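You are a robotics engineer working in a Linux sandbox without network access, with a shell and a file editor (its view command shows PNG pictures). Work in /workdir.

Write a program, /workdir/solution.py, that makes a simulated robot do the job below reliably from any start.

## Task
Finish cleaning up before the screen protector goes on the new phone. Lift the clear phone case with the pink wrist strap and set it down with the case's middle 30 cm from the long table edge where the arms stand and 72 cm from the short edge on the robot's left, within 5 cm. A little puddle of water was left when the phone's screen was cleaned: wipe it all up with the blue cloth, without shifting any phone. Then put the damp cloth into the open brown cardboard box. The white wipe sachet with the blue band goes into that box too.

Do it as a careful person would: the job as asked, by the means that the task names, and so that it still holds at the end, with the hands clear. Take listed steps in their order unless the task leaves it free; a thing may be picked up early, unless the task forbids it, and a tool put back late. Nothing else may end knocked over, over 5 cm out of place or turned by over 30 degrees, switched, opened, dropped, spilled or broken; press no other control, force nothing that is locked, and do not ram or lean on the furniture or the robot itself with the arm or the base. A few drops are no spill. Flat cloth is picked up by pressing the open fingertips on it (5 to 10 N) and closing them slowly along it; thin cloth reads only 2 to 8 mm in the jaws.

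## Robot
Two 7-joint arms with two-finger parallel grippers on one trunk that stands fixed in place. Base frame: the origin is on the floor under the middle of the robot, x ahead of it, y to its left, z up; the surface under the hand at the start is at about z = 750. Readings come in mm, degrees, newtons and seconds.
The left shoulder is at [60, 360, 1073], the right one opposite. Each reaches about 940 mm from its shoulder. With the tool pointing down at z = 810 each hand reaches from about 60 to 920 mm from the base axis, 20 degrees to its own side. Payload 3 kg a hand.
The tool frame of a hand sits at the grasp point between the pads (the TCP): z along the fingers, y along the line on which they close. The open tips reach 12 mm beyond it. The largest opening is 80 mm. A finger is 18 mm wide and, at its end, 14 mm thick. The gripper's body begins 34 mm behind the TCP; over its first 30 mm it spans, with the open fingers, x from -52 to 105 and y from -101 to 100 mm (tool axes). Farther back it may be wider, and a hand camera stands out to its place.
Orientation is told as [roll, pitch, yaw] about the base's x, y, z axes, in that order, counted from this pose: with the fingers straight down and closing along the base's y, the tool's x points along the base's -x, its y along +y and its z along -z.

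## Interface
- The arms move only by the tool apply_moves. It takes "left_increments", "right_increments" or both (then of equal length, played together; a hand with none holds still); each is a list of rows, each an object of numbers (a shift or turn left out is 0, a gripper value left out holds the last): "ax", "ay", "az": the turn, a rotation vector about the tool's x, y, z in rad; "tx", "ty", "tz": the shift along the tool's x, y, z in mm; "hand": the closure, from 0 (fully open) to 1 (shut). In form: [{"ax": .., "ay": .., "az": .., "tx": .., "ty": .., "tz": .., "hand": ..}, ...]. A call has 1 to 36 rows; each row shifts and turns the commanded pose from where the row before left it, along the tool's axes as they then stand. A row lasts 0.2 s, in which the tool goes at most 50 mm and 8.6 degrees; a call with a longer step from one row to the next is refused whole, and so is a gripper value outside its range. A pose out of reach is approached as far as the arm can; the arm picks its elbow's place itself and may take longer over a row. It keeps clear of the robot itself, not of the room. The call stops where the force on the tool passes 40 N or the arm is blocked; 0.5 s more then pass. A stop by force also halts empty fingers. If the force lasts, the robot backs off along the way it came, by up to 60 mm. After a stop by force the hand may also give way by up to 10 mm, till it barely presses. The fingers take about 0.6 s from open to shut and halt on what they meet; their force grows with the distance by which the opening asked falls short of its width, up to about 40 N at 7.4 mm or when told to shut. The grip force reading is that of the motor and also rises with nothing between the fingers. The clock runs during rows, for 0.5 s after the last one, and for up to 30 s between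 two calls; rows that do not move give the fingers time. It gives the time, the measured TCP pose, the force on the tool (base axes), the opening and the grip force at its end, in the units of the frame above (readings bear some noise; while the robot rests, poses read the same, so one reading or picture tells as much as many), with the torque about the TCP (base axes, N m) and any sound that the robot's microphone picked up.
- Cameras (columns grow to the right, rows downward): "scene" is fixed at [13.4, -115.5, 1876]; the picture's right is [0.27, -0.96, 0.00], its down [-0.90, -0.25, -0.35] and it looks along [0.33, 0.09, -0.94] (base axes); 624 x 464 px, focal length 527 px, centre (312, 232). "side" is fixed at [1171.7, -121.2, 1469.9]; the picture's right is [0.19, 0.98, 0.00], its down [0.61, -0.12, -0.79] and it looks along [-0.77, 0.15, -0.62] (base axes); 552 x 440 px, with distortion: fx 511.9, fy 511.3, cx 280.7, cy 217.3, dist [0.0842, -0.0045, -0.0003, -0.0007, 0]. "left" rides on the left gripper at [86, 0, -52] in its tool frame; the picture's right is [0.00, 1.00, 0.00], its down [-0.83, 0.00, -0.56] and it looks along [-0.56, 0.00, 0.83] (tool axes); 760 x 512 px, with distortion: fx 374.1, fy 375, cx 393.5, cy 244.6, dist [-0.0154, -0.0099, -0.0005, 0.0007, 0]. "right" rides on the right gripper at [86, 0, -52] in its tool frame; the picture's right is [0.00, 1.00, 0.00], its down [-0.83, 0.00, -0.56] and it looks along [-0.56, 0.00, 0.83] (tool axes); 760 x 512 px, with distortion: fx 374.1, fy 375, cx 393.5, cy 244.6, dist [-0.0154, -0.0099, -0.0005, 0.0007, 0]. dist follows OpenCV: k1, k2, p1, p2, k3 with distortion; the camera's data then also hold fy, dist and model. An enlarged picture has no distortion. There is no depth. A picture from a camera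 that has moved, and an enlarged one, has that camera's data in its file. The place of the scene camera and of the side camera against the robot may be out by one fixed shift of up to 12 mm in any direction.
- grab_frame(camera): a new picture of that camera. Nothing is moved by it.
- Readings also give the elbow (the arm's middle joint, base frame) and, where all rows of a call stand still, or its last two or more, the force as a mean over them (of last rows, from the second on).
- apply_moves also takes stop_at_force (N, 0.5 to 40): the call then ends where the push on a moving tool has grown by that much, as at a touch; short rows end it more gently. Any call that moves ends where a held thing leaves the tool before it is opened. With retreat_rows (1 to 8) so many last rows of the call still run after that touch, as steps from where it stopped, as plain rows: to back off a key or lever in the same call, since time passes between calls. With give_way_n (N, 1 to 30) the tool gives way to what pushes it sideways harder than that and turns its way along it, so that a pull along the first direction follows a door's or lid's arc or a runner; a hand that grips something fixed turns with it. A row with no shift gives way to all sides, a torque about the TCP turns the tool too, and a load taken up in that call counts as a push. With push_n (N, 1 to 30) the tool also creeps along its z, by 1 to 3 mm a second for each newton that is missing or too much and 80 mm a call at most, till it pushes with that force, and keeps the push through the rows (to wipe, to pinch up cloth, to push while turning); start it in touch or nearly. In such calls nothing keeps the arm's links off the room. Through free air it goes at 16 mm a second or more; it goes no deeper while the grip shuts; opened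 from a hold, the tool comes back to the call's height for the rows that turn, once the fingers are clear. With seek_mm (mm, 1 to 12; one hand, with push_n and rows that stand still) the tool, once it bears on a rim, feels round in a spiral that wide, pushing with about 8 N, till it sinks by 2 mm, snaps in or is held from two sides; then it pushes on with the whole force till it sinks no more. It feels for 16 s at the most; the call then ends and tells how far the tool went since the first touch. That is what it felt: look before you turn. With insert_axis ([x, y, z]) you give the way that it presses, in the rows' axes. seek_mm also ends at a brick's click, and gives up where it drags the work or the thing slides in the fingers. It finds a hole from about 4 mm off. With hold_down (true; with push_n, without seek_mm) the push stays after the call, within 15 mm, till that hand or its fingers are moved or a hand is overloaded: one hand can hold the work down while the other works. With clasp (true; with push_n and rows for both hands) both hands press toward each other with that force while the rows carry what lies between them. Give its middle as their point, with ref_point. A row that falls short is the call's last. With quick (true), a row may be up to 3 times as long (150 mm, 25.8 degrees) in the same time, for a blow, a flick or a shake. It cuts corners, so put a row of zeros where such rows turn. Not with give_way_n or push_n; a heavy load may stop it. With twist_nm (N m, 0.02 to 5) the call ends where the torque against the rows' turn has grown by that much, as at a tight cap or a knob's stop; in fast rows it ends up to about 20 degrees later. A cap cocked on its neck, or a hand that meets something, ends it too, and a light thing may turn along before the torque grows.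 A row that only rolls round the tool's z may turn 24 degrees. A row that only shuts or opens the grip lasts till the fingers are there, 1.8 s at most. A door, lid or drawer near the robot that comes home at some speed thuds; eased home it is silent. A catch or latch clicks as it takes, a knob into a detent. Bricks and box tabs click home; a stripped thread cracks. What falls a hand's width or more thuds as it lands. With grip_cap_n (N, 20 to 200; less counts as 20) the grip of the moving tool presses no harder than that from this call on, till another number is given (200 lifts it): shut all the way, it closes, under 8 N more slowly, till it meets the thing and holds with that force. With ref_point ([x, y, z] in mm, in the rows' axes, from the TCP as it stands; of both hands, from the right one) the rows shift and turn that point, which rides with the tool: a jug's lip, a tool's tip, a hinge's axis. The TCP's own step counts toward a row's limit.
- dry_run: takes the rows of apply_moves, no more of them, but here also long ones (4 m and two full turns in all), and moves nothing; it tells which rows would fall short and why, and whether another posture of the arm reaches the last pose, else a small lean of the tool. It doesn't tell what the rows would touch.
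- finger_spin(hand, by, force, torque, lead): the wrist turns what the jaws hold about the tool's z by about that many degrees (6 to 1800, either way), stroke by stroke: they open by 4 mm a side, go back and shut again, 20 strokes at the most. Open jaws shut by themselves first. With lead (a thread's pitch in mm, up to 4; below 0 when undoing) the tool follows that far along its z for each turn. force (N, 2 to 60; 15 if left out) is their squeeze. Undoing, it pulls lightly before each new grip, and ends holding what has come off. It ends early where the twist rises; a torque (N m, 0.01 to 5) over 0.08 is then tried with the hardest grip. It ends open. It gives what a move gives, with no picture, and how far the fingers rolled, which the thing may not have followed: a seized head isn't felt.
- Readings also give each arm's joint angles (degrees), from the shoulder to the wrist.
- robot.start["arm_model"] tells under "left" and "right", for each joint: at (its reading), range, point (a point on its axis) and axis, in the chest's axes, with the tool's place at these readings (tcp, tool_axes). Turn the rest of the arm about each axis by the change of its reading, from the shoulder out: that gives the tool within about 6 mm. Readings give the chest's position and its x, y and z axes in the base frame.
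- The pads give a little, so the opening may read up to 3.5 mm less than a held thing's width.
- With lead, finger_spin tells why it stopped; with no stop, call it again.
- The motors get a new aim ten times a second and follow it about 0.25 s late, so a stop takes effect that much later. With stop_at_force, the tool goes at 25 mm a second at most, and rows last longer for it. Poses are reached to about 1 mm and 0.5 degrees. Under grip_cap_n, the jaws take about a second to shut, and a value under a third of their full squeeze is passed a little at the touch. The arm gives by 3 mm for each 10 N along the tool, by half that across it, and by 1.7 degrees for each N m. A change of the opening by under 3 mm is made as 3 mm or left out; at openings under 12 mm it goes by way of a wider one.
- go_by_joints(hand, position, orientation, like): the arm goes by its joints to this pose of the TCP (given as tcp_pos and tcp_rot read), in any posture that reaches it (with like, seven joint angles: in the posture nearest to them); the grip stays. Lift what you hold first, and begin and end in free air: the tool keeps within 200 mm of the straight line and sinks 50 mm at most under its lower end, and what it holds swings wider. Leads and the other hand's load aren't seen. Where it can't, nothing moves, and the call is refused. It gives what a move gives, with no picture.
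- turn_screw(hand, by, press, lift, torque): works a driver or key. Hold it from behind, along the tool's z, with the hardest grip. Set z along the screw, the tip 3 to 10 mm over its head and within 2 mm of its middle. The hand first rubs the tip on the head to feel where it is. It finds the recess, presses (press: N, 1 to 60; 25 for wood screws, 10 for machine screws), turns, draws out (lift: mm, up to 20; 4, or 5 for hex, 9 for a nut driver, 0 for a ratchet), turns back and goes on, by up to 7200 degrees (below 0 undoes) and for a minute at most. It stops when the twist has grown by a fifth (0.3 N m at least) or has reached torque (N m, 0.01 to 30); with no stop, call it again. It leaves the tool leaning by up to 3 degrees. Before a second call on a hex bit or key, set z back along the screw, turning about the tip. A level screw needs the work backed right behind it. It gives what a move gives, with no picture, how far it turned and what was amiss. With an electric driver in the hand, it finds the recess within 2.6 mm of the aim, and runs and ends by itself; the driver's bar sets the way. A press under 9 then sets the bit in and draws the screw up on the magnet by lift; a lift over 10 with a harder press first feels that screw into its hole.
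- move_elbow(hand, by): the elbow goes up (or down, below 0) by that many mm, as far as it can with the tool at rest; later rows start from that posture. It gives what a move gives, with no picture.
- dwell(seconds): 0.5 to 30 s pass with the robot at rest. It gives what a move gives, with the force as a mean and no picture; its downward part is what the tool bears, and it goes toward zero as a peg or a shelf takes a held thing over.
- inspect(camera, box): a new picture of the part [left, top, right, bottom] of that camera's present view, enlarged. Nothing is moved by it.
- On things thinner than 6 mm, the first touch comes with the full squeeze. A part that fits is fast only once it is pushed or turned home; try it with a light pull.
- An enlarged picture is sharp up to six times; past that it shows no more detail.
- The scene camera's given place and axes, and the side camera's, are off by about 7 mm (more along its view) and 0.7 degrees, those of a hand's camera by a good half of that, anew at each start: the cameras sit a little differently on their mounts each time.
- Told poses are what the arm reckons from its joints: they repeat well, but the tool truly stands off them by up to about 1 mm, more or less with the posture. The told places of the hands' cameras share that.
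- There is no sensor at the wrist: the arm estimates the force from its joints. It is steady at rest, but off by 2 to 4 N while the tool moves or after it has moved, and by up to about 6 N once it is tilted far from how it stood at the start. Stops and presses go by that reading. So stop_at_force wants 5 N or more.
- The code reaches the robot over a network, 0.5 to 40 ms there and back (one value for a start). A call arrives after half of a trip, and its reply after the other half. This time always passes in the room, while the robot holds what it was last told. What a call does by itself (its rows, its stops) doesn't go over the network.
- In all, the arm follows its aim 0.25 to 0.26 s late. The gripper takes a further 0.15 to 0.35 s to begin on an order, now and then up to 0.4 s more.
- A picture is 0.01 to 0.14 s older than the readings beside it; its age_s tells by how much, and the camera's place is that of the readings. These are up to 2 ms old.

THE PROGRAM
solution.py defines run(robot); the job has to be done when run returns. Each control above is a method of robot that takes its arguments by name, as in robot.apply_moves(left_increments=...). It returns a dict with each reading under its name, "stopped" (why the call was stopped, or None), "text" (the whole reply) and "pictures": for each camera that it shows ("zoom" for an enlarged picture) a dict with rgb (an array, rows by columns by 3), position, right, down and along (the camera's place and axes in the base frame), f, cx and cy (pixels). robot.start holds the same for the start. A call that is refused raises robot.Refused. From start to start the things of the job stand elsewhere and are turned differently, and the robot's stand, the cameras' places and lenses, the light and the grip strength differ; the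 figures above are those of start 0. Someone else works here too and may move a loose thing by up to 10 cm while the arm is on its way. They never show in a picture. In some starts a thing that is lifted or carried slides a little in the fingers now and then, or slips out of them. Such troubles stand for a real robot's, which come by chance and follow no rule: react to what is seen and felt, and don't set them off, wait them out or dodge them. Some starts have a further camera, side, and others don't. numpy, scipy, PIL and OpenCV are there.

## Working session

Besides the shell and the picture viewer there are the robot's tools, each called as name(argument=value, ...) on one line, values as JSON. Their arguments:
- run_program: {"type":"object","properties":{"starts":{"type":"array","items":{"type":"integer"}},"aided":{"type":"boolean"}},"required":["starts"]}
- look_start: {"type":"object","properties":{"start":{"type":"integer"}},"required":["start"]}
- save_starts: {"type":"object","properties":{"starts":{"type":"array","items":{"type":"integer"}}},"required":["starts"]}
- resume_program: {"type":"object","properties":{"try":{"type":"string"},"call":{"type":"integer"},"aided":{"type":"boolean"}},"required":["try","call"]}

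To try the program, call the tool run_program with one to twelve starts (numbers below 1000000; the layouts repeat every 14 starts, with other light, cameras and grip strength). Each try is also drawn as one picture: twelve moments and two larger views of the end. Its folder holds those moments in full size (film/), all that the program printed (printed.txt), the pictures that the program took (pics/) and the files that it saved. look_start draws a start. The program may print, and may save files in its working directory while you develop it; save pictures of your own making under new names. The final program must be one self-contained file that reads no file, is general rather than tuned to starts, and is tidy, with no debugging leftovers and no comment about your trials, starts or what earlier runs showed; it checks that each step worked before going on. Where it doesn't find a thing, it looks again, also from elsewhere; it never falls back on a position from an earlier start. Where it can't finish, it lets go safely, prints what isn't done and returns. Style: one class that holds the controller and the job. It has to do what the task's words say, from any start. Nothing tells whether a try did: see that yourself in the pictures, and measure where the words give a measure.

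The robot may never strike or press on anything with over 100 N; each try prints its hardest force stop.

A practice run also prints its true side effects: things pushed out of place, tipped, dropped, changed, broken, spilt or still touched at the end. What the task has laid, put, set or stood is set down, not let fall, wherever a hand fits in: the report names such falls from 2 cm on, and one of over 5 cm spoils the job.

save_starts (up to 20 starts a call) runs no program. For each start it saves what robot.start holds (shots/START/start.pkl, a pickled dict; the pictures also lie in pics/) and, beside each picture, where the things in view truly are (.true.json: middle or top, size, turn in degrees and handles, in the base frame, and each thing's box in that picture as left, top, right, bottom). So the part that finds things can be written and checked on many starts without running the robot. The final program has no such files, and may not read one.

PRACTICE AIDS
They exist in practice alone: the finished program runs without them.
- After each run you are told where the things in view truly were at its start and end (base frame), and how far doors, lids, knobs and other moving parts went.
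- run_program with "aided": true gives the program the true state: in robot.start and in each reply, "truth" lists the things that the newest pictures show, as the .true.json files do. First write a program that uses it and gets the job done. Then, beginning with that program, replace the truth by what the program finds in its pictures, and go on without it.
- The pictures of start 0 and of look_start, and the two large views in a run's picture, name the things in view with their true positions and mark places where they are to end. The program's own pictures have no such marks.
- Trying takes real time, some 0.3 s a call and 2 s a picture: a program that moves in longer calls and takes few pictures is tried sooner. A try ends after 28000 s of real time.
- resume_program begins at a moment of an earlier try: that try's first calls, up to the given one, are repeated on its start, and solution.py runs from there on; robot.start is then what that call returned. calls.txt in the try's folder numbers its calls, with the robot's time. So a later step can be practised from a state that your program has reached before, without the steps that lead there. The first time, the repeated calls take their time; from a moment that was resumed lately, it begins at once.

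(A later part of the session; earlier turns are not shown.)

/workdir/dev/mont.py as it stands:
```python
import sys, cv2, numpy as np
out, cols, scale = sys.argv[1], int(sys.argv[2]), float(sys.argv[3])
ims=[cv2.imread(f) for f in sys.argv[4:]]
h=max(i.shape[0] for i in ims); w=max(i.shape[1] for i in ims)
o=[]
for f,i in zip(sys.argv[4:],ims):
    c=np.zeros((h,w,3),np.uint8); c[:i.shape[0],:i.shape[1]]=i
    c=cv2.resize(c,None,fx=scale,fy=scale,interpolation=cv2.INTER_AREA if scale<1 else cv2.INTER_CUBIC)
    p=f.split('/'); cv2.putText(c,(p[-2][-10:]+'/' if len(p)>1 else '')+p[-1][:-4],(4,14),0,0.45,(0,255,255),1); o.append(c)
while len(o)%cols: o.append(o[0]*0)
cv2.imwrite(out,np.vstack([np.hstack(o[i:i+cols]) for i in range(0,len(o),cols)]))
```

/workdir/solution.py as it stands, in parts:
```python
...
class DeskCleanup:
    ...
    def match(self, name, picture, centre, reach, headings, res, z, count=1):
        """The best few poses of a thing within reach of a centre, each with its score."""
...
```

```bash
cd /workdir && cat > dev/phoneshift.py <<'E'
"""Shift of the two phones between the first and last film frames, and crops for the eye."""
import sys, glob, cv2, numpy as np
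run=sys.argv[1]; tiles=[]
for d in sorted(glob.glob(f'runs/{run}_start*')):
    fs=sorted(glob.glob(d+'/film/*.png'))
    ims=[cv2.imread(f) for f in fs]
    # first frame in which the arms are parked, and the last
    g=lambda im: (255*(im/255.)**0.5).astype(np.uint8)
    a=np.minimum(np.minimum(ims[0],ims[1]),ims[2]); b=ims[-1]
    A,B=(cv2.cvtColor(g(i),cv2.COLOR_BGR2GRAY) for i in (a,b))
    t=np.dstack([B,B,A])[:300,:400]
    cv2.putText(t:=np.ascontiguousarray(t),d[-3:],(4,14),0,0.5,(0,255,255),1); tiles.append(t)
while len(tiles)%4: tiles.append(tiles[0]*0)
cv2.imwrite('view/m1.png',cv2.resize(np.vstack([np.hstack(tiles[i:i+4]) for i in range(0,len(tiles),4)]),None,fx=1.2,fy=1.2,interpolation=cv2.INTER_CUBIC))
E
python3 dev/phoneshift.py 052
cat > dev/phoneshift2.py <<'E'
"""Phone's pose in the hand pictures just before and after the wiping (same viewpoint)."""
import sys, glob, json, re, cv2, numpy as np
sys.path.insert(0,'.')
import solution
C=solution.DeskCleanup
def load(f):
    p=json.load(open(f[:-4]+'.json')); p={k:(np.array(v,float) if isinstance(v,list) else v) for k,v in p.items()}
    p['rgb']=cv2.imread(f)[...,::-1].astype(np.float32); p['free']=np.ones(p['rgb'].shape[:2],bool); return p
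for d in sorted(glob.glob(f'runs/{sys.argv[1]}_start*')):
    c=C.__new__(C); c.table=np.array([0,2000,0.])
    z=[load(f) for f in sorted(glob.glob(d+'/pics/*_zoom.png'))]
    first=z[0]; r=first['along']; mid=first['position']+r*(760-first['position'][2])/r[2]
    near=max(c.match('phone',first,mid,(25,25),np.arange(80,100,1.),1.0,760.)+[],key=lambda i:i[0])[1]
    same=[p for p in z[1:] if np.linalg.norm(p['position']-z[1]['position'])<12]
    poses=[c.match('phone',p,near,(14,14),near[2]+np.arange(-5,5.1,.25),0.5,760.)[0] for p in (same[0],same[-1])]
    print(d[-3:],len(same),[round(p[0],2) for p in poses],np.round(poses[1][1]-poses[0][1],1))
E
python3 dev/phoneshift2.py 052
```

```text
602 3 [np.float32(0.03), np.float32(0.02)] [-13.   23.   -6.5]
603 2 [np.float32(0.0), np.float32(-0.0)] [0.5 0.  0. ]
604 2 [np.float32(0.07), np.float32(0.01)] [  2.  -25.   -2.5]
605 2 [np.float32(0.07), np.float32(-0.01)] [ -2.5 -12.    5.5]
606 2 [np.float32(0.06), np.float32(0.04)] [5. 3. 0.]
607 2 [np.float32(0.02), np.float32(0.01)] [ 0.5  0.  -0.8]
608 2 [np.float32(0.06), np.float32(-0.03)] [-23.5   6.5 -10. ]
609 2 [np.float32(0.02), np.float32(-0.04)] [0. 0. 0.]
610 2 [np.float32(0.01), np.float32(0.01)] [ 5.   0.  -4.8]
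611 2 [np.float32(0.02), np.float32(0.01)] [1. 1. 0.]
612 2 [np.float32(-0.01), np.float32(0.06)] [ -7.5 -11.5 -10. ]
613 2 [np.float32(0.09), np.float32(0.02)] [  1.5 -11.5  -0.8]
```

View /workdir/view/m1.png

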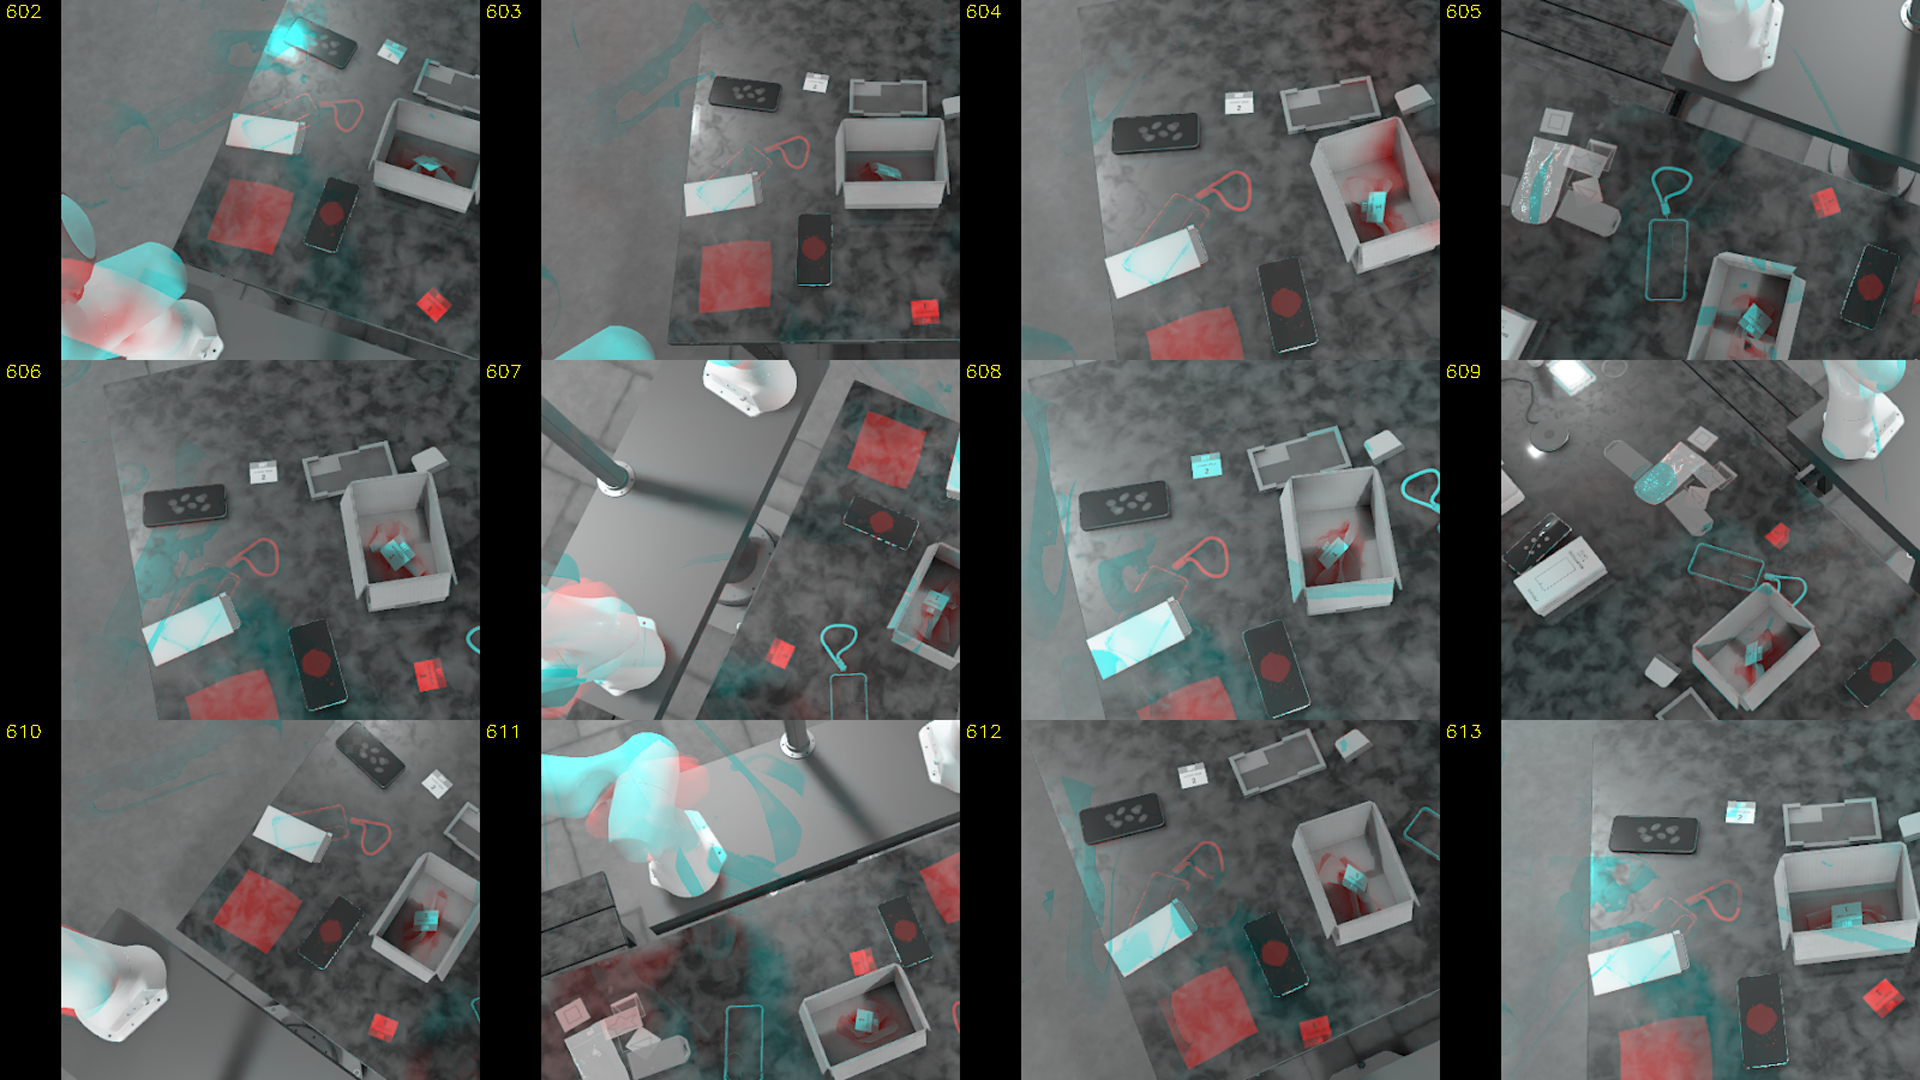

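```bash
cd /workdir && sed -i 's/np.arange(80,100,1.)/np.arange(-10,10,1.)/' dev/phoneshift2.py && python3 dev/phoneshift2.py 052
```

```text
602 3 [np.float32(0.64), np.float32(0.62)] [0. 0. 0.]
603 2 [np.float32(0.64), np.float32(0.65)] [ 0.   0.  -0.2]
604 2 [np.float32(0.63), np.float32(0.63)] [ 0.  -0.5 -0.2]
605 2 [np.float32(0.67), np.float32(0.65)] [ 0.   0.  -0.2]
606 2 [np.float32(0.57), np.float32(0.65)] [ 0.   0.  -0.2]
607 2 [np.float32(0.68), np.float32(0.67)] [-0.5  0.   0. ]
608 2 [np.float32(0.66), np.float32(0.66)] [0. 0. 0.]
609 2 [np.float32(0.68), np.float32(0.68)] [0. 0. 0.]
610 2 [np.float32(0.57), np.float32(0.63)] [0.  0.5 0. ]
611 2 [np.float32(0.56), np.float32(0.56)] [0.5 0.5 0. ]
612 2 [np.float32(0.63), np.float32(0.64)] [-0.5  0.   0. ]
613 2 [np.float32(0.65), np.float32(0.64)] [ 0.5  0.  -0.2]
```

run_program(starts=[614,615,714,715,716,717,718,719,720,721,726,727])

```text
start 614: the program ran to its end; ended at 314 s after 149 calls; force stops 0; side effects: none; picture: runs/053_start614/film.png
truly, at the start (base frame, mm): clear phone case middle [622.0, 234.0, 758.0], turned -133.0 degrees; clear middle patch top [550.0, -370.0, 750.0], turned -90.0 degrees; wet wipe sachet middle [376.0, -163.0, 751.0], turned -157.0 degrees; open cardboard box middle [595.0, -132.0, 815.0], turned -88.0 degrees; microfibre cloth middle [394.0, 218.0, 751.0], its own corners [[312.0, 288.0, 751.0], [324.0, 141.0, 751.0], [471.0, 149.0, 751.0], [459.0, 296.0, 751.0]], 100% lying open; screen protector middle [586.0, 254.0, 751.0], turned -170.0 degrees; paper sleeve middle [584.0, 269.0, 752.0]; backing film middle [590.0, 255.0, 751.0], turned -170.0 degrees; new phone volume down key middle [483.0, 12.0, 756.0], slid to -0.0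 (shut 0.0, open 1.0); new phone power key middle [462.0, 12.0, 756.0], slid to -0.0 (shut 0.0, open 1.0); new phone middle [450.0, 50.0, 755.0], turned -90.0 degrees; strap collar middle [697.0, 158.0, 756.0], turned to -0.8 degrees (shut -95.0, open 95.0); wrist strap middle [693.0, 103.0, 754.0]
truly, at the end (base frame, mm): clear phone case middle [555.0, -369.0, 756.0], turned 110.0 degrees; clear middle patch top [550.0, -370.0, 750.0], turned -90.0 degrees; wet wipe sachet middle [598.0, -133.0, 777.0], turned -117.0 degrees; open cardboard box middle [595.0, -132.0, 815.0], turned -88.0 degrees; microfibre cloth middle [594.0, -136.0, 764.0], its own corners [[569.0, -82.0, 757.0], [568.0, -193.0, 758.0], [625.0, -202.0, 757.0], [623.0, -100.0, 763.0]], 42% lying open; star card middle [409.0, -613.0, 751.0], turned -90.0 degrees; trapezium card middle [386.0, -591.0, 750.0], turned -86.0 degrees; circle card middle [450.0, -603.0, 750.0], turned -90.0 degrees; triangle card middle [469.0, -581.0, 751.0], turned -54.0 degrees; clear wrapper middle [483.0, -683.0, 752.0]; square card middle [350.0, -708.0, 750.0], turned -80.0 degrees; card holder middle [511.0, -557.0, 752.0], turned -92.0 degrees
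truly, parts that move: new phone volume down key slides from 0 (shut) to 1 (open) mm: -0 at the start, -0 to -0 on the way, -0 at the end; new phone power key slides from 0 (shut) to 1 (open) mm: -0 at the start, -0 to -0 on the way, -0 at the end; strap collar turns from -95 (shut) to 95 (open) degrees: -0.8 at the start, -1.8 to 94 on the way, 0.1 at the end; strap ring turns from -55 (shut) to 105 (open) degrees: 0.1 at the start, 0.1 to 72.4 on the way, 41.6 at the end; new phone volume up key slides from 0 (shut) to 1 (open) mm: -0 at the start, -0 to -0 on the way, -0 at the end
All done.

start 615: the program ran to its end; ended at 268 s after 127 calls; force stops 0; side effects: none; picture: runs/053_start615/film.png
truly, at the start (base frame, mm): clear phone case middle [622.0, 334.0, 758.0], turned -133.0 degrees; clear middle patch top [550.0, -270.0, 750.0], turned -90.0 degrees; wet wipe sachet middle [363.0, -49.0, 751.0], turned 151.0 degrees; open cardboard box middle [623.0, -20.0, 815.0], turned -90.0 degrees; microfibre cloth middle [394.0, 318.0, 751.0], its own corners [[312.0, 388.0, 751.0], [324.0, 241.0, 751.0], [471.0, 249.0, 751.0], [459.0, 396.0, 751.0]], 100% lying open; paper sleeve middle [584.0, 369.0, 752.0]; screen protector middle [586.0, 354.0, 751.0], turned -170.0 degrees; backing film middle [590.0, 355.0, 751.0], turned -170.0 degrees; strap ring middle [690.0, 275.0, 756.0], turned to 0.1 degrees (shut -55.0, open 105.0); strap collar middle [697.0, 258.0, 756.0], turned to -0.8 degrees (shut -95.0, open 95.0); felt squeegee middle [809.0, -185.0, 753.0], turned -78.0 degrees; wrist strap middle [693.0, 203.0, 754.0]; fitting tray middle [835.0, -20.0, 756.0], turned -2.0 degrees; new phone middle [450.0, 150.0, 755.0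], turned -90.0 degrees
truly, at the end (base frame, mm): clear phone case middle [549.0, -265.0, 756.0], turned 70.0 degrees; clear middle patch top [550.0, -270.0, 750.0], turned -90.0 degrees; wet wipe sachet middle [622.0, -17.0, 778.0], turned 146.0 degrees; open cardboard box middle [623.0, -20.0, 815.0], turned -90.0 degrees; microfibre cloth middle [610.0, -18.0, 764.0], its own corners [[584.0, 31.0, 757.0], [562.0, -15.0, 757.0], [597.0, -43.0, 760.0], [626.0, 33.0, 757.0]], 40% lying open; square card middle [350.0, -608.0, 750.0], turned -80.0 degrees; clear wrapper middle [483.0, -583.0, 752.0]; star card middle [409.0, -513.0, 751.0], turned -90.0 degrees; spare card holder middle [531.0, -691.0, 751.0], turned 96.0 degrees; circle card middle [450.0, -503.0, 750.0], turned -90.0 degrees; trapezium card middle [386.0, -491.0, 750.0], turned -86.0 degrees
truly, parts that move: strap ring turns from -55 (shut) to 105 (open) degrees: 0.1 at the start, -0.6 to 74.5 on the way, 43.3 at the end; strap collar turns from -95 (shut) to 95 (open) degrees: -0.8 at the start, -2.5 to 95 on the way, 0.1 at the end; new phone volume up key slides from 0 (shut) to 1 (open) mm: -0 at the start, -0 to -0 on the way, -0 at the end; new phone volume down key slides from 0 (shut) to 1 (open) mm: -0 at the start, -0 to -0 on the way, -0 at the end; new phone power key slides from 0 (shut) to 1 (open) mm: -0 at the start, -0 to -0 on the way, -0 at the end
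All done.

start 714: the program ran to its end; ended at 324 s after 154 calls; force stops 0; side effects: none; picture: runs/053_start714/film.png
truly, at the start (base frame, mm): clear phone case middle [572.0, 334.0, 758.0], turned -133.0 degrees; clear middle patch top [500.0, -270.0, 750.0], turned -90.0 degrees; wet wipe sachet middle [282.0, -119.0, 751.0], turned -116.0 degrees; open cardboard box middle [573.0, -20.0, 815.0], turned -90.0 degrees; microfibre cloth middle [344.0, 318.0, 751.0], its own corners [[262.0, 389.0, 751.0], [274.0, 241.0, 751.0], [421.0, 249.0, 751.0], [409.0, 396.0, 751.0]], 100% lying open; new phone volume up key middle [448.0, 112.0, 756.0], slid to -0.0 (shut 0.0, open 1.0); new phone volume down key middle [433.0, 112.0, 756.0], slid to -0.0 (shut 0.0, open 1.0); felt squeegee middle [760.0, -185.0, 753.0], turned -78.0 degrees; strap ring middle [640.0, 275.0, 756.0], turned to 0.1 degrees (shut -55.0, open 105.0); screen protector middle [536.0, 354.0, 751.0], turned -170.0 degrees; backing film middle [540.0, 355.0, 751.0], turned -170.0 degrees; paper sleeve middle [534.0, 369.0, 752.0]; strap collar middle [647.0, 258.0, 756.0], turned to -0.8 degrees (shut -95.0, open 95.0); new phone middle [400.0, 150.0, 755.0], turned -90.0 degrees; fitting tray middle [785.0, -20.0, 756.0], turned -2.0 degrees; wrist strap middle [643.0, 203.0, 754.0]
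truly, at the end (base frame, mm): clear phone case middle [501.0, -266.0, 756.0], turned 90.0 degrees; clear middle patch top [500.0, -270.0, 750.0], turned -90.0 degrees; wet wipe sachet middle [609.0, -13.0, 768.0], turned -88.0 degrees; open cardboard box middle [573.0, -20.0, 815.0], turned -90.0 degrees; microfibre cloth middle [577.0, -1.0, 766.0], its own corners [[558.0, 62.0, 757.0], [570.0, -60.0, 759.0], [569.0, -59.0, 757.0], [566.0, 44.0, 757.0]], 30% lying open; clear wrapper middle [433.0, -583.0, 752.0]; spare card holder middle [481.0, -691.0, 751.0], turned 97.0 degrees; square card middle [300.0, -608.0, 750.0], turned -80.0 degrees; star card middle [360.0, -513.0, 751.0], turned -90.0 degrees; circle card middle [400.0, -503.0, 750.0], turned -90.0 degrees; triangle card middle [420.0, -481.0, 751.0], turned -54.0 degrees; trapezium card middle [336.0, -491.0, 750.0], turned -85.0 degrees
truly, parts that move: new phone volume up key slides from 0 (shut) to 1 (open) mm: -0 at the start, -0 to -0 on the way, -0 at the end; new phone volume down key slides from 0 (shut) to 1 (open) mm: -0 at the start, -0 to -0 on the way, -0 at the end; strap ring turns from -55 (shut) to 105 (open) degrees: 0.1 at the start, -22.9 to 39.4 on the way, 34.4 at the end; strap collar turns from -95 (shut) to 95 (open) degrees: -0.8 at the start, -2.5 to 95 on the way, 0.1 at the end; new phone power key slides from 0 (shut) to 1 (open) mm: -0 at the start, -0 to -0 on the way, -0 at the end
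Trouble: the sachet slipped out of the fingers
All done.

start 715: the program ran to its end; ended at 282 s after 129 calls; force stops 0; side effects: none; picture: runs/053_start715/film.png
truly, at the start (base frame, mm): clear phone case middle [572.0, 234.0, 758.0], turned -133.0 degrees; clear middle patch top [500.0, -370.0, 750.0], turned -90.0 degrees; wet wipe sachet middle [259.0, -184.0, 751.0], turned 93.0 degrees; open cardboard box middle [573.0, -120.0, 815.0], turned -90.0 degrees; microfibre cloth middle [344.0, 218.0, 751.0], its own corners [[262.0, 288.0, 751.0], [274.0, 141.0, 751.0], [421.0, 149.0, 751.0], [409.0, 296.0, 751.0]], 100% lying open; strap collar middle [647.0, 158.0, 756.0], turned to -0.8 degrees (shut -95.0, open 95.0); screen protector middle [536.0, 254.0, 751.0], turned -170.0 degrees; backing film middle [540.0, 255.0, 751.0], turned -170.0 degrees; paper sleeve middle [534.0, 269.0, 752.0]; wrist strap middle [643.0, 103.0, 754.0]
truly, at the end (base frame, mm): clear phone case middle [500.0, -371.0, 756.0], turned -80.0 degrees; clear middle patch top [500.0, -370.0, 750.0], turned -90.0 degrees; wet wipe sachet middle [584.0, -120.0, 773.0], turned 110.0 degrees; open cardboard box middle [573.0, -120.0, 815.0], turned -90.0 degrees; microfibre cloth middle [570.0, -128.0, 766.0], its own corners [[523.0, -67.0, 757.0], [555.0, -183.0, 756.0], [584.0, -147.0, 757.0], [562.0, -72.0, 759.0]], 36% lying open; circle card middle [400.0, -603.0, 750.0], turned -90.0 degrees; clear wrapper middle [433.0, -683.0, 752.0]; triangle card middle [419.0, -581.0, 751.0], turned -54.0 degrees; star card middle [359.0, -613.0, 751.0], turned -90.0 degrees; card holder middle [461.0, -557.0, 752.0], turned -92.0 degrees; trapezium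 card middle [336.0, -591.0, 750.0], turned -86.0 degrees; square card middle [300.0, -708.0, 750.0], turned -80.0 degrees
truly, parts that move: strap collar turns from -95 (shut) to 95 (open) degrees: -0.8 at the start, -2.7 to 95 on the way, -0.4 at the end; strap ring turns from -55 (shut) to 105 (open) degrees: 0.1 at the start, -12.7 to 29.3 on the way, 27.9 at the end; new phone volume up key slides from 0 (shut) to 1 (open) mm: -0 at the start, -0 to -0 on the way, -0 at the end; new phone volume down key slides from 0 (shut) to 1 (open) mm: -0 at the start, -0 to -0 on the way, -0 at the end; new phone power key slides from 0 (shut) to 1 (open) mm: -0 at the start, -0 to -0 on the way, -0 at the end
All done.

start 716: the program ran to its end; ended at 269 s after 122 calls; force stops 0; side effects: none; picture: runs/053_start716/film.png
truly, at the start (base frame, mm): clear phone case middle [572.0, 234.0, 758.0], turned -133.0 degrees; clear middle patch top [500.0, -370.0, 750.0], turned -90.0 degrees; wet wipe sachet middle [335.0, -318.0, 751.0], turned -86.0 degrees; open cardboard box middle [536.0, -150.0, 815.0], turned -175.0 degrees; microfibre cloth middle [344.0, 218.0, 751.0], its own corners [[262.0, 289.0, 751.0], [274.0, 141.0, 751.0], [421.0, 149.0, 751.0], [409.0, 296.0, 751.0]], 100% lying open; strap ring middle [640.0, 175.0, 756.0], turned to 0.1 degrees (shut -55.0, open 105.0); strap collar middle [647.0, 158.0, 756.0], turned to -0.8 degrees (shut -95.0, open 95.0); wrist strap middle [643.0, 103.0, 754.0]; screen protector middle [536.0, 254.0, 751.0], turned -170.0 degrees; backing film middle [540.0, 255.0, 751.0], turned -170.0 degrees; paper sleeve middle [534.0, 269.0, 752.0]; blue phone middle [800.0, 225.0, 755.0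], turned -9.0 degrees; silicone phone case middle [800.0, 225.0, 755.0], turned -9.0 degrees; felt squeegee middle [760.0, -285.0, 753.0], turned -78.0 degrees; card holder middle [462.0, -557.0, 752.0], turned -92.0 degrees
truly, at the end (base frame, mm): clear phone case middle [504.0, -364.0, 756.0], turned -100.0 degrees; clear middle patch top [500.0, -370.0, 750.0], turned -90.0 degrees; wet wipe sachet middle [543.0, -137.0, 776.0], turned -20.0 degrees; open cardboard box middle [536.0, -150.0, 815.0], turned -175.0 degrees; microfibre cloth middle [544.0, -149.0, 766.0], its own corners [[612.0, -117.0, 757.0], [503.0, -135.0, 756.0], [489.0, -139.0, 756.0], [596.0, -167.0, 756.0]], 32% lying open; circle card middle [400.0, -603.0, 750.0], turned -90.0 degrees; clear wrapper middle [433.0, -683.0, 752.0]; star card middle [360.0, -613.0, 751.0], turned -90.0 degrees; triangle card middle [420.0, -581.0, 751.0], turned -54.0 degrees; card holder middle [462.0, -557.0, 752.0], turned -92.0 degrees; trapezium card middle [336.0, -591.0, 750.0], turned -85.0 degrees; square card middle [300.0, -708.0, 750.0], turned -80.0 degrees
truly, parts that move: strap ring turns from -55 (shut) to 105 (open) degrees: 0.1 at the start, -24.4 to 25.3 on the way, 23.7 at the end; strap collar turns from -95 (shut) to 95 (open) degrees: -0.8 at the start, -2.9 to 94.8 on the way, 0.1 at the end; new phone volume up key slides from 0 (shut) to 1 (open) mm: -0 at the start, -0 to -0 on the way, -0 at the end; new phone volume down key slides from 0 (shut) to 1 (open) mm: -0 at the start, -0 to -0 on the way, -0 at the end; new phone power key slides from 0 (shut) to 1 (open) mm: -0 at the start, -0 to -0 on the way, -0 at the end
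All done.

start 717: the program ran to its end; ended at 288 s after 133 calls; force stops 0; side effects: none; picture: runs/053_start717/film.png
truly, at the start (base frame, mm): clear phone case middle [622.0, 284.0, 758.0], turned -133.0 degrees; clear middle patch top [550.0, -320.0, 750.0], turned -90.0 degrees; wet wipe sachet middle [316.0, -48.0, 751.0], turned -140.0 degrees; open cardboard box middle [601.0, -104.0, 815.0], turned 7.0 degrees; microfibre cloth middle [394.0, 268.0, 751.0], its own corners [[312.0, 338.0, 751.0], [324.0, 191.0, 751.0], [471.0, 199.0, 751.0], [459.0, 346.0, 751.0]], 100% lying open; felt squeegee middle [809.0, -235.0, 753.0], turned -78.0 degrees; strap ring middle [690.0, 225.0, 756.0], turned to 0.1 degrees (shut -55.0, open 105.0); strap collar middle [697.0, 208.0, 756.0], turned to -0.8 degrees (shut -95.0, open 95.0); screen protector middle [586.0, 304.0, 751.0], turned -170.0 degrees; backing film middle [590.0, 305.0, 751.0], turned -170.0 degrees; paper sleeve middle [584.0, 319.0, 752.0]; wrist strap middle [693.0, 153.0, 754.0]; fitting tray middle [835.0, -70.0, 756.0], turned -2.0 degrees; new phone middle [450.0, 100.0, 755.0], turned -90.0 degrees
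truly, at the end (base frame, mm): clear phone case middle [541.0, -314.0, 756.0], turned 110.0 degrees; clear middle patch top [550.0, -320.0, 750.0], turned -90.0 degrees; wet wipe sachet middle [602.0, -103.0, 780.0], turned -115.0 degrees; open cardboard box middle [601.0, -104.0, 815.0], turned 7.0 degrees; microfibre cloth middle [603.0, -105.0, 765.0], its own corners [[666.0, -66.0, 757.0], [542.0, -82.0, 757.0], [550.0, -136.0, 756.0], [650.0, -78.0, 760.0]], 34% lying open; clear wrapper middle [483.0, -633.0, 752.0]; star card middle [409.0, -563.0, 751.0], turned -90.0 degrees; square card middle [350.0, -658.0, 750.0], turned -80.0 degrees; circle card middle [450.0, -553.0, 750.0], turned -90.0 degrees; trapezium card middle [386.0, -541.0, 750.0], turned -86.0 degrees; triangle card middle [469.0, -531.0, 751.0], turned -54.0 degrees; card holder middle [511.0, -507.0, 752.0], turned -92.0 degrees; spare card holder middle [531.0, -741.0, 751.0], turned 96.0 degrees
truly, parts that move: strap ring turns from -55 (shut) to 105 (open) degrees: 0.1 at the start, 0.1 to 76.4 on the way, 39.5 at the end; strap collar turns from -95 (shut) to 95 (open) degrees: -0.8 at the start, -7 to 94.9 on the way, 0.1 at the end; new phone volume up key slides from 0 (shut) to 1 (open) mm: -0 at the start, -0 to -0 on the way, -0 at the end; new phone volume down key slides from 0 (shut) to 1 (open) mm: -0 at the start, -0 to -0 on the way, -0 at the end; new phone power key slides from 0 (shut) to 1 (open) mm: -0 at the start, -0 to -0 on the way, -0 at the end
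All done.

start 718: the program ran to its end; ended at 353 s after 165 calls; force stops 1, the hardest at 40 N; side effects: none; picture: runs/053_start718/film.png
truly, at the start (base frame, mm): clear phone case middle [572.0, 284.0, 758.0], turned -133.0 degrees; clear middle patch top [500.0, -320.0, 750.0], turned -90.0 degrees; wet wipe sachet middle [322.0, -94.0, 751.0], turned 175.0 degrees; open cardboard box middle [567.0, -104.0, 815.0], turned -7.0 degrees; microfibre cloth middle [344.0, 268.0, 751.0], its own corners [[262.0, 338.0, 751.0], [274.0, 191.0, 751.0], [421.0, 199.0, 751.0], [409.0, 346.0, 751.0]], 100% lying open
truly, at the end (base frame, mm): clear phone case middle [487.0, -318.0, 756.0], turned 60.0 degrees; clear middle patch top [500.0, -320.0, 750.0], turned -90.0 degrees; wet wipe sachet middle [571.0, -100.0, 774.0], turned 159.0 degrees; open cardboard box middle [567.0, -104.0, 815.0], turned -7.0 degrees; microfibre cloth middle [574.0, -103.0, 764.0], its own corners [[627.0, -81.0, 757.0], [518.0, -81.0, 762.0], [535.0, -83.0, 761.0], [616.0, -118.0, 757.0]], 35% lying open; clear wrapper middle [433.0, -633.0, 752.0]; circle card middle [400.0, -553.0, 750.0], turned -90.0 degrees; star card middle [359.0, -563.0, 751.0], turned -90.0 degrees; triangle card middle [419.0, -531.0, 751.0], turned -54.0 degrees; square card middle [300.0, -658.0, 750.0], turned -80.0 degrees; trapezium card middle [336.0, -541.0, 750.0], turned -86.0 degrees; spare card holder middle [481.0, -741.0, 751.0], turned 96.0 degrees; card holder middle [461.0, -507.0, 752.0], turned -92.0 degrees
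truly, parts that move: strap collar turns from -95 (shut) to 95 (open) degrees: -0.8 at the start, -5.9 to 95 on the way, 0 at the end; strap ring turns from -55 (shut) to 105 (open) degrees: 0.1 at the start, -11.4 to 29.6 on the way, 29.6 at the end; new phone volume up key slides from 0 (shut) to 1 (open) mm: -0 at the start, -0 to -0 on the way, -0 at the end; new phone volume down key slides from 0 (shut) to 1 (open) mm: -0 at the start, -0 to -0 on the way, -0 at the end; new phone power key slides from 0 (shut) to 1 (open) mm: -0 at the start, -0 to -0 on the way, -0 at the end
Trouble: the sachet has been moved
All done.

start 719: the program ran to its end; ended at 319 s after 149 calls; force stops 0; side effects: none; picture: runs/053_start719/film.png
truly, at the start (base frame, mm): clear phone case middle [622.0, 334.0, 758.0], turned -133.0 degrees; clear middle patch top [550.0, -270.0, 750.0], turned -90.0 degrees; wet wipe sachet middle [362.0, -218.0, 751.0], turned 89.0 degrees; open cardboard box middle [661.0, 21.0, 815.0], turned -93.0 degrees; microfibre cloth middle [394.0, 318.0, 751.0], its own corners [[312.0, 388.0, 751.0], [324.0, 241.0, 751.0], [471.0, 249.0, 751.0], [459.0, 396.0, 751.0]], 100% lying open; screen protector middle [586.0, 354.0, 751.0], turned -170.0 degrees; backing film middle [590.0, 355.0, 751.0], turned -170.0 degrees; paper sleeve middle [584.0, 369.0, 752.0]; new phone middle [450.0, 150.0, 755.0], turned -90.0 degrees; new phone volume up key middle [498.0, 112.0, 756.0], slid to -0.0 (shut 0.0, open 1.0); strap collar middle [697.0, 258.0, 756.0], turned to -0.8 degrees (shut -95.0, open 95.0); wrist strap middle [693.0, 203.0, 754.0]; felt squeegee middle [809.0, -185.0, 753.0], turned -78.0 degrees; card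 holder middle [511.0, -457.0, 752.0], turned -92.0 degrees
truly, at the end (base frame, mm): clear phone case middle [548.0, -269.0, 756.0], turned 30.0 degrees; clear middle patch top [550.0, -270.0, 750.0], turned -90.0 degrees; wet wipe sachet middle [636.0, 16.0, 773.0], turned 92.0 degrees; open cardboard box middle [661.0, 21.0, 815.0], turned -93.0 degrees; microfibre cloth middle [667.0, 11.0, 769.0], its own corners [[667.0, 67.0, 757.0], [641.0, -46.0, 757.0], [681.0, -45.0, 757.0], [698.0, 53.0, 757.0]], 32% lying open; square card middle [350.0, -608.0, 750.0], turned -80.0 degrees; clear wrapper middle [483.0, -583.0, 752.0]; star card middle [409.0, -513.0, 751.0], turned -90.0 degrees; spare card holder middle [531.0, -691.0, 751.0], turned 96.0 degrees; circle card middle [450.0, -503.0, 750.0], turned -90.0 degrees; trapezium card middle [386.0, -491.0, 750.0], turned -86.0 degrees; triangle card middle [469.0, -481.0, 751.0], turned -54.0 degrees
truly, parts that move: new phone volume up key slides from 0 (shut) to 1 (open) mm: -0 at the start, -0 to -0 on the way, -0 at the end; strap collar turns from -95 (shut) to 95 (open) degrees: -0.8 at the start, -4.2 to 94.7 on the way, -0.8 at the end; strap ring turns from -55 (shut) to 105 (open) degrees: 0.1 at the start, -22.2 to 30 on the way, 29.7 at the end; new phone volume down key slides from 0 (shut) to 1 (open) mm: -0 at the start, -0 to -0 on the way, -0 at the end; new phone power key slides from 0 (shut) to 1 (open) mm: -0 at the start, -0 to -0 on the way, -0 at the end
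Trouble: the case slipped out of the fingers
All done.

start 720: the program ran to its end; ended at 287 s after 131 calls; force stops 0; side effects: none; picture: runs/053_start720/film.png
truly, at the start (base frame, mm): clear phone case middle [572.0, 334.0, 758.0], turned -133.0 degrees; clear middle patch top [500.0, -270.0, 750.0], turned -90.0 degrees; wet wipe sachet middle [348.0, -186.0, 751.0], turned -109.0 degrees; open cardboard box middle [561.0, -24.0, 815.0], turned -12.0 degrees; microfibre cloth middle [344.0, 318.0, 751.0], its own corners [[262.0, 388.0, 751.0], [274.0, 241.0, 751.0], [421.0, 249.0, 751.0], [409.0, 396.0, 751.0]], 100% lying open; felt squeegee middle [759.0, -185.0, 753.0], turned -78.0 degrees; fitting tray middle [785.0, -20.0, 756.0], turned -2.0 degrees; paper sleeve middle [534.0, 369.0, 752.0]
truly, at the end (base frame, mm): clear phone case middle [493.0, -285.0, 756.0], turned -69.0 degrees; clear middle patch top [500.0, -270.0, 750.0], turned -90.0 degrees; wet wipe sachet middle [559.0, -20.0, 773.0], turned -75.0 degrees; open cardboard box middle [561.0, -24.0, 815.0], turned -12.0 degrees; microfibre cloth middle [563.0, -27.0, 762.0], its own corners [[615.0, 1.0, 757.0], [508.0, -9.0, 758.0], [485.0, -46.0, 757.0], [621.0, -57.0, 757.0]], 40% lying open; clear wrapper middle [433.0, -583.0, 752.0]; spare card holder middle [481.0, -691.0, 751.0], turned 96.0 degrees; square card middle [300.0, -608.0, 750.0], turned -80.0 degrees; star card middle [359.0, -513.0, 751.0], turned -90.0 degrees; circle card middle [400.0, -503.0, 750.0], turned -90.0 degrees; triangle card middle [419.0, -481.0, 751.0], turned -54.0 degrees; trapezium card middle [336.0, -491.0, 750.0], turned -86.0 degrees
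truly, parts that move: strap collar turns from -95 (shut) to 95 (open) degrees: -0.8 at the start, -1.3 to 95 on the way, 0.1 at the end; strap ring turns from -55 (shut) to 105 (open) degrees: 0.1 at the start, 0.1 to 36.6 on the way, 36.6 at the end; new phone volume up key slides from 0 (shut) to 1 (open) mm: -0 at the start, -0 to -0 on the way, -0 at the end; new phone volume down key slides from 0 (shut) to 1 (open) mm: -0 at the start, -0 to -0 on the way, -0 at the end; new phone power key slides from 0 (shut) to 1 (open) mm: -0 at the start, -0 to -0 on the way, -0 at the end
All done.

start 721: the program ran to its end; ended at 296 s after 133 calls; force stops 0; side effects: none; picture: runs/053_start721/film.png
truly, at the start (base frame, mm): clear phone case middle [622.0, 334.0, 758.0], turned -133.0 degrees; clear middle patch top [550.0, -270.0, 750.0], turned -90.0 degrees; wet wipe sachet middle [389.0, -260.0, 751.0], turned 4.0 degrees; open cardboard box middle [624.0, -62.0, 815.0], turned 2.0 degrees; microfibre cloth middle [394.0, 318.0, 751.0], its own corners [[312.0, 389.0, 751.0], [324.0, 241.0, 751.0], [471.0, 249.0, 751.0], [459.0, 396.0, 751.0]], 100% lying open; screen protector middle [586.0, 354.0, 751.0], turned -170.0 degrees; backing film middle [590.0, 355.0, 751.0], turned -170.0 degrees; new phone middle [450.0, 150.0, 755.0], turned -90.0 degrees; felt squeegee middle [810.0, -185.0, 753.0], turned -78.0 degrees; paper sleeve middle [584.0, 369.0, 752.0]; strap collar middle [697.0, 258.0, 756.0], turned to -0.8 degrees (shut -95.0, open 95.0); wrist strap middle [693.0, 203.0, 754.0]
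truly, at the end (base frame, mm): clear phone case middle [562.0, -286.0, 756.0], turned 120.0 degrees; clear middle patch top [550.0, -270.0, 750.0], turned -90.0 degrees; wet wipe sachet middle [620.0, -48.0, 776.0], turned 51.0 degrees; open cardboard box middle [624.0, -62.0, 815.0], turned 1.0 degrees; microfibre cloth middle [625.0, -67.0, 766.0], its own corners [[663.0, -18.0, 765.0], [577.0, -56.0, 756.0], [596.0, -106.0, 757.0], [683.0, -84.0, 757.0]], 36% lying open; square card middle [350.0, -608.0, 750.0], turned -80.0 degrees; clear wrapper middle [483.0, -583.0, 752.0]; star card middle [410.0, -513.0, 751.0], turned -90.0 degrees; spare card holder middle [531.0, -691.0, 751.0], turned 97.0 degrees; circle card middle [450.0, -503.0, 750.0], turned -90.0 degrees; trapezium card middle [386.0, -491.0, 750.0], turned -85.0 degrees; triangle card middle [470.0, -481.0, 751.0], turned -54.0 degrees
truly, parts that move: strap collar turns from -95 (shut) to 95 (open) degrees: -0.8 at the start, -6.1 to 94.8 on the way, 0.1 at the end; strap ring turns from -55 (shut) to 105 (open) degrees: 0.1 at the start, 0.1 to 76.1 on the way, 39.4 at the end; new phone volume up key slides from 0 (shut) to 1 (open) mm: -0 at the start, -0 to -0 on the way, -0 at the end; new phone volume down key slides from 0 (shut) to 1 (open) mm: -0 at the start, -0 to -0 on the way, -0 at the end; new phone power key slides from 0 (shut) to 1 (open) mm: -0 at the start, -0 to -0 on the way, -0 at the end
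All done.

start 726: the program ran to its end; ended at 312 s after 149 calls; force stops 0; side effects: none; picture: runs/053_start726/film.png
truly, at the start (base frame, mm): clear phone case middle [622.0, 234.0, 758.0], turned -133.0 degrees; clear middle patch top [550.0, -370.0, 750.0], turned -90.0 degrees; wet wipe sachet middle [376.0, -163.0, 751.0], turned -157.0 degrees; open cardboard box middle [595.0, -132.0, 815.0], turned -88.0 degrees; microfibre cloth middle [394.0, 218.0, 751.0], its own corners [[312.0, 289.0, 751.0], [324.0, 141.0, 751.0], [471.0, 149.0, 751.0], [459.0, 296.0, 751.0]], 100% lying open; card holder middle [512.0, -557.0, 752.0], turned -92.0 degrees; felt squeegee middle [810.0, -285.0, 753.0], turned -78.0 degrees; triangle card middle [470.0, -581.0, 751.0], turned -54.0 degrees; paper sleeve middle [584.0, 269.0, 752.0]; screen protector middle [586.0, 254.0, 751.0], turned -170.0 degrees; backing film middle [590.0, 255.0, 751.0], turned -170.0 degrees
truly, at the end (base frame, mm): clear phone case middle [549.0, -377.0, 756.0], turned -120.0 degrees; clear middle patch top [550.0, -370.0, 750.0], turned -90.0 degrees; wet wipe sachet middle [585.0, -131.0, 773.0], turned -113.0 degrees; open cardboard box middle [595.0, -132.0, 815.0], turned -88.0 degrees; microfibre cloth middle [602.0, -136.0, 765.0], its own corners [[586.0, -65.0, 756.0], [570.0, -182.0, 756.0], [641.0, -202.0, 757.0], [633.0, -85.0, 759.0]], 44% lying open; star card middle [410.0, -613.0, 751.0], turned -90.0 degrees; trapezium card middle [386.0, -591.0, 750.0], turned -85.0 degrees; circle card middle [450.0, -603.0, 750.0], turned -90.0 degrees; triangle card middle [470.0, -581.0, 751.0], turned -54.0 degrees; clear wrapper middle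 [483.0, -683.0, 752.0]; square card middle [350.0, -708.0, 750.0], turned -80.0 degrees; card holder middle [512.0, -557.0, 752.0], turned -92.0 degrees
truly, parts that move: strap collar turns from -95 (shut) to 95 (open) degrees: -0.8 at the start, -3.2 to 94.4 on the way, 0.1 at the end; strap ring turns from -55 (shut) to 105 (open) degrees: 0.1 at the start, -1.8 to 61 on the way, 37.9 at the end; new phone volume down key slides from 0 (shut) to 1 (open) mm: -0 at the start, -0 to -0 on the way, -0 at the end; new phone volume up key slides from 0 (shut) to 1 (open) mm: -0 at the start, -0 to -0 on the way, -0 at the end; new phone power key slides from 0 (shut) to 1 (open) mm: -0 at the start, -0 to -0 on the way, -0 at the end
All done.

start 727: the program ran to its end; ended at 277 s after 130 calls; force stops 0; side effects: none; picture: runs/053_start727/film.png
truly, at the start (base frame, mm): clear phone case middle [622.0, 334.0, 758.0], turned -133.0 degrees; clear middle patch top [550.0, -270.0, 750.0], turned -90.0 degrees; wet wipe sachet middle [363.0, -49.0, 751.0], turned 151.0 degrees; open cardboard box middle [623.0, -20.0, 815.0], turned -90.0 degrees; microfibre cloth middle [394.0, 318.0, 751.0], its own corners [[312.0, 389.0, 751.0], [324.0, 241.0, 751.0], [471.0, 249.0, 751.0], [459.0, 396.0, 751.0]], 100% lying open; new phone volume up key middle [498.0, 112.0, 756.0], slid to -0.0 (shut 0.0, open 1.0); screen protector middle [586.0, 354.0, 751.0], turned -170.0 degrees; paper sleeve middle [584.0, 369.0, 752.0]; new phone volume down key middle [483.0, 112.0, 756.0], slid to -0.0 (shut 0.0, open 1.0); backing film middle [590.0, 355.0, 751.0], turned -170.0 degrees; felt squeegee middle [810.0, -185.0, 753.0], turned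 -78.0 degrees
truly, at the end (base frame, mm): clear phone case middle [552.0, -270.0, 756.0], turned 40.0 degrees; clear middle patch top [550.0, -270.0, 750.0], turned -90.0 degrees; wet wipe sachet middle [617.0, -16.0, 771.0], turned 150.0 degrees; open cardboard box middle [623.0, -20.0, 815.0], turned -90.0 degrees; microfibre cloth middle [627.0, -18.0, 764.0], its own corners [[592.0, 43.0, 756.0], [586.0, -70.0, 761.0], [639.0, -79.0, 757.0], [670.0, 28.0, 758.0]], 40% lying open; square card middle [350.0, -608.0, 750.0], turned -80.0 degrees; clear wrapper middle [483.0, -583.0, 752.0]; star card middle [410.0, -513.0, 751.0], turned -90.0 degrees; spare card holder middle [531.0, -691.0, 751.0], turned 97.0 degrees; circle card middle [450.0, -503.0, 750.0], turned -90.0 degrees; trapezium card middle [386.0, -491.0, 750.0], turned -85.0 degrees; triangle card middle [470.0, -481.0, 751.0], turned -54.0 degrees
truly, parts that move: new phone volume up key slides from 0 (shut) to 1 (open) mm: -0 at the start, -0 to -0 on the way, -0 at the end; new phone volume down key slides from 0 (shut) to 1 (open) mm: -0 at the start, -0 to -0 on the way, -0 at the end; strap collar turns from -95 (shut) to 95 (open) degrees: -0.8 at the start, -1.3 to 95 on the way, 0.1 at the end; strap ring turns from -55 (shut) to 105 (open) degrees: 0.1 at the start, -12.4 to 30.2 on the way, 29.9 at the end; new phone power key slides from 0 (shut) to 1 (open) mm: -0 at the start, -0 to -0 on the way, -0 at the end
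All done.
```

```bash
cd /workdir && python3 dev/phoneshift2.py 053; f=""; for s in 614 615 714 715 716 717 718 719 720 721 726 727; do z=($(ls runs/053_start$s/pics/*_zoom.png)); echo -n "$s:${#z[@]} "; mkdir -p view/z/$s; cp ${z[1]} view/z/$s/a_before.png; cp ${z[2]} view/z/$s/b_after.png; f="$f view/z/$s/a_before.png view/z/$s/b_after.png"; done; python3 dev/mont.py view/m1.png 6 0.4 $f; echo; tail -50 runs/053_start718/calls.txt | tr '\n' ';'; ls runs/053_start718/pics | grep png | tail -16 | tr '\n' ' '
```

```text
614 2 [np.float32(0.63), np.float32(0.64)] [0. 0. 0.]
615 2 [np.float32(0.64), np.float32(0.63)] [ 0.   0.  -0.2]
714 2 [np.float32(0.38), np.float32(0.5)] [-0.5  0.   0. ]
715 2 [np.float32(0.49), np.float32(0.65)] [0.  0.5 0. ]
716 2 [np.float32(0.71), np.float32(0.69)] [ 0.   0.  -0.2]
717 2 [np.float32(0.41), np.float32(0.56)] [0.  0.5 0.2]
718 2 [np.float32(0.61), np.float32(0.64)] [-0.5  0.5  0. ]
719 2 [np.float32(0.64), np.float32(0.64)] [0. 0. 0.]
720 2 [np.float32(0.6), np.float32(0.59)] [-0.5  0.  -0.2]
721 2 [np.float32(0.6), np.float32(0.58)] [ 0.  -0.5 -0.5]
726 2 [np.float32(0.67), np.float32(0.69)] [0.5 0.  0. ]
727 2 [np.float32(0.64), np.float32(0.65)] [ 0.   0.5 -0.2]
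614:3 615:3 714:5 715:3 716:3 717:4 718:3 719:3 720:3 721:4 726:3 727:4 
116 252.5 s apply_moves;117 252.6 s grab_frame;118 254.4 s apply_moves;119 258.2 s apply_moves;120 262.8 s apply_moves;121 263.9 s apply_moves;122 265.6 s apply_moves;123 269.5 s apply_moves;124 273.4 s apply_moves;125 273.4 s grab_frame;126 276.8 s apply_moves;127 280.6 s apply_moves;128 280.6 s dry_run;129 284.3 s apply_moves;130 285.1 s apply_moves;131 286.8 s apply_moves;132 286.8 s grab_frame;133 288.6 s apply_moves;134 292.3 s apply_moves;135 297.0 s apply_moves;136 298.1 s apply_moves;137 299.9 s apply_moves;138 303.8 s apply_moves;139 307.7 s apply_moves;140 307.7 s grab_frame;141 308.2 s dry_run;142 311.8 s apply_moves;143 313.5 s apply_moves;144 313.5 s grab_frame;145 315.2 s apply_moves;146 319.5 s apply_moves;147 321.2 s apply_moves;148 323.3 s apply_moves;149 324.7 s apply_moves;150 326.6 s apply_moves;151 329.4 s apply_moves;152 329.4 s grab_frame;153 332.2 s apply_moves;154 333.4 s apply_moves;155 334.6 s dwell;156 336.1 s apply_moves;157 337.3 s apply_moves;158 338.4 s apply_moves;159 342.9 s apply_moves;160 346.4 s apply_moves;161 346.4 s grab_frame;162 348.4 s apply_moves;163 348.5 s grab_frame;164 350.6 s apply_moves;165 353.3 s apply_moves;106_right.png 107_zoom.png 111_left.png 119_right.png 121_right.png 123_right.png 130_left.png 139_right.png 145_right.png 154_left.png 162_right.png 171_left.png 176_left.png 184_right.png 194_right.png 196_right.png 
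```

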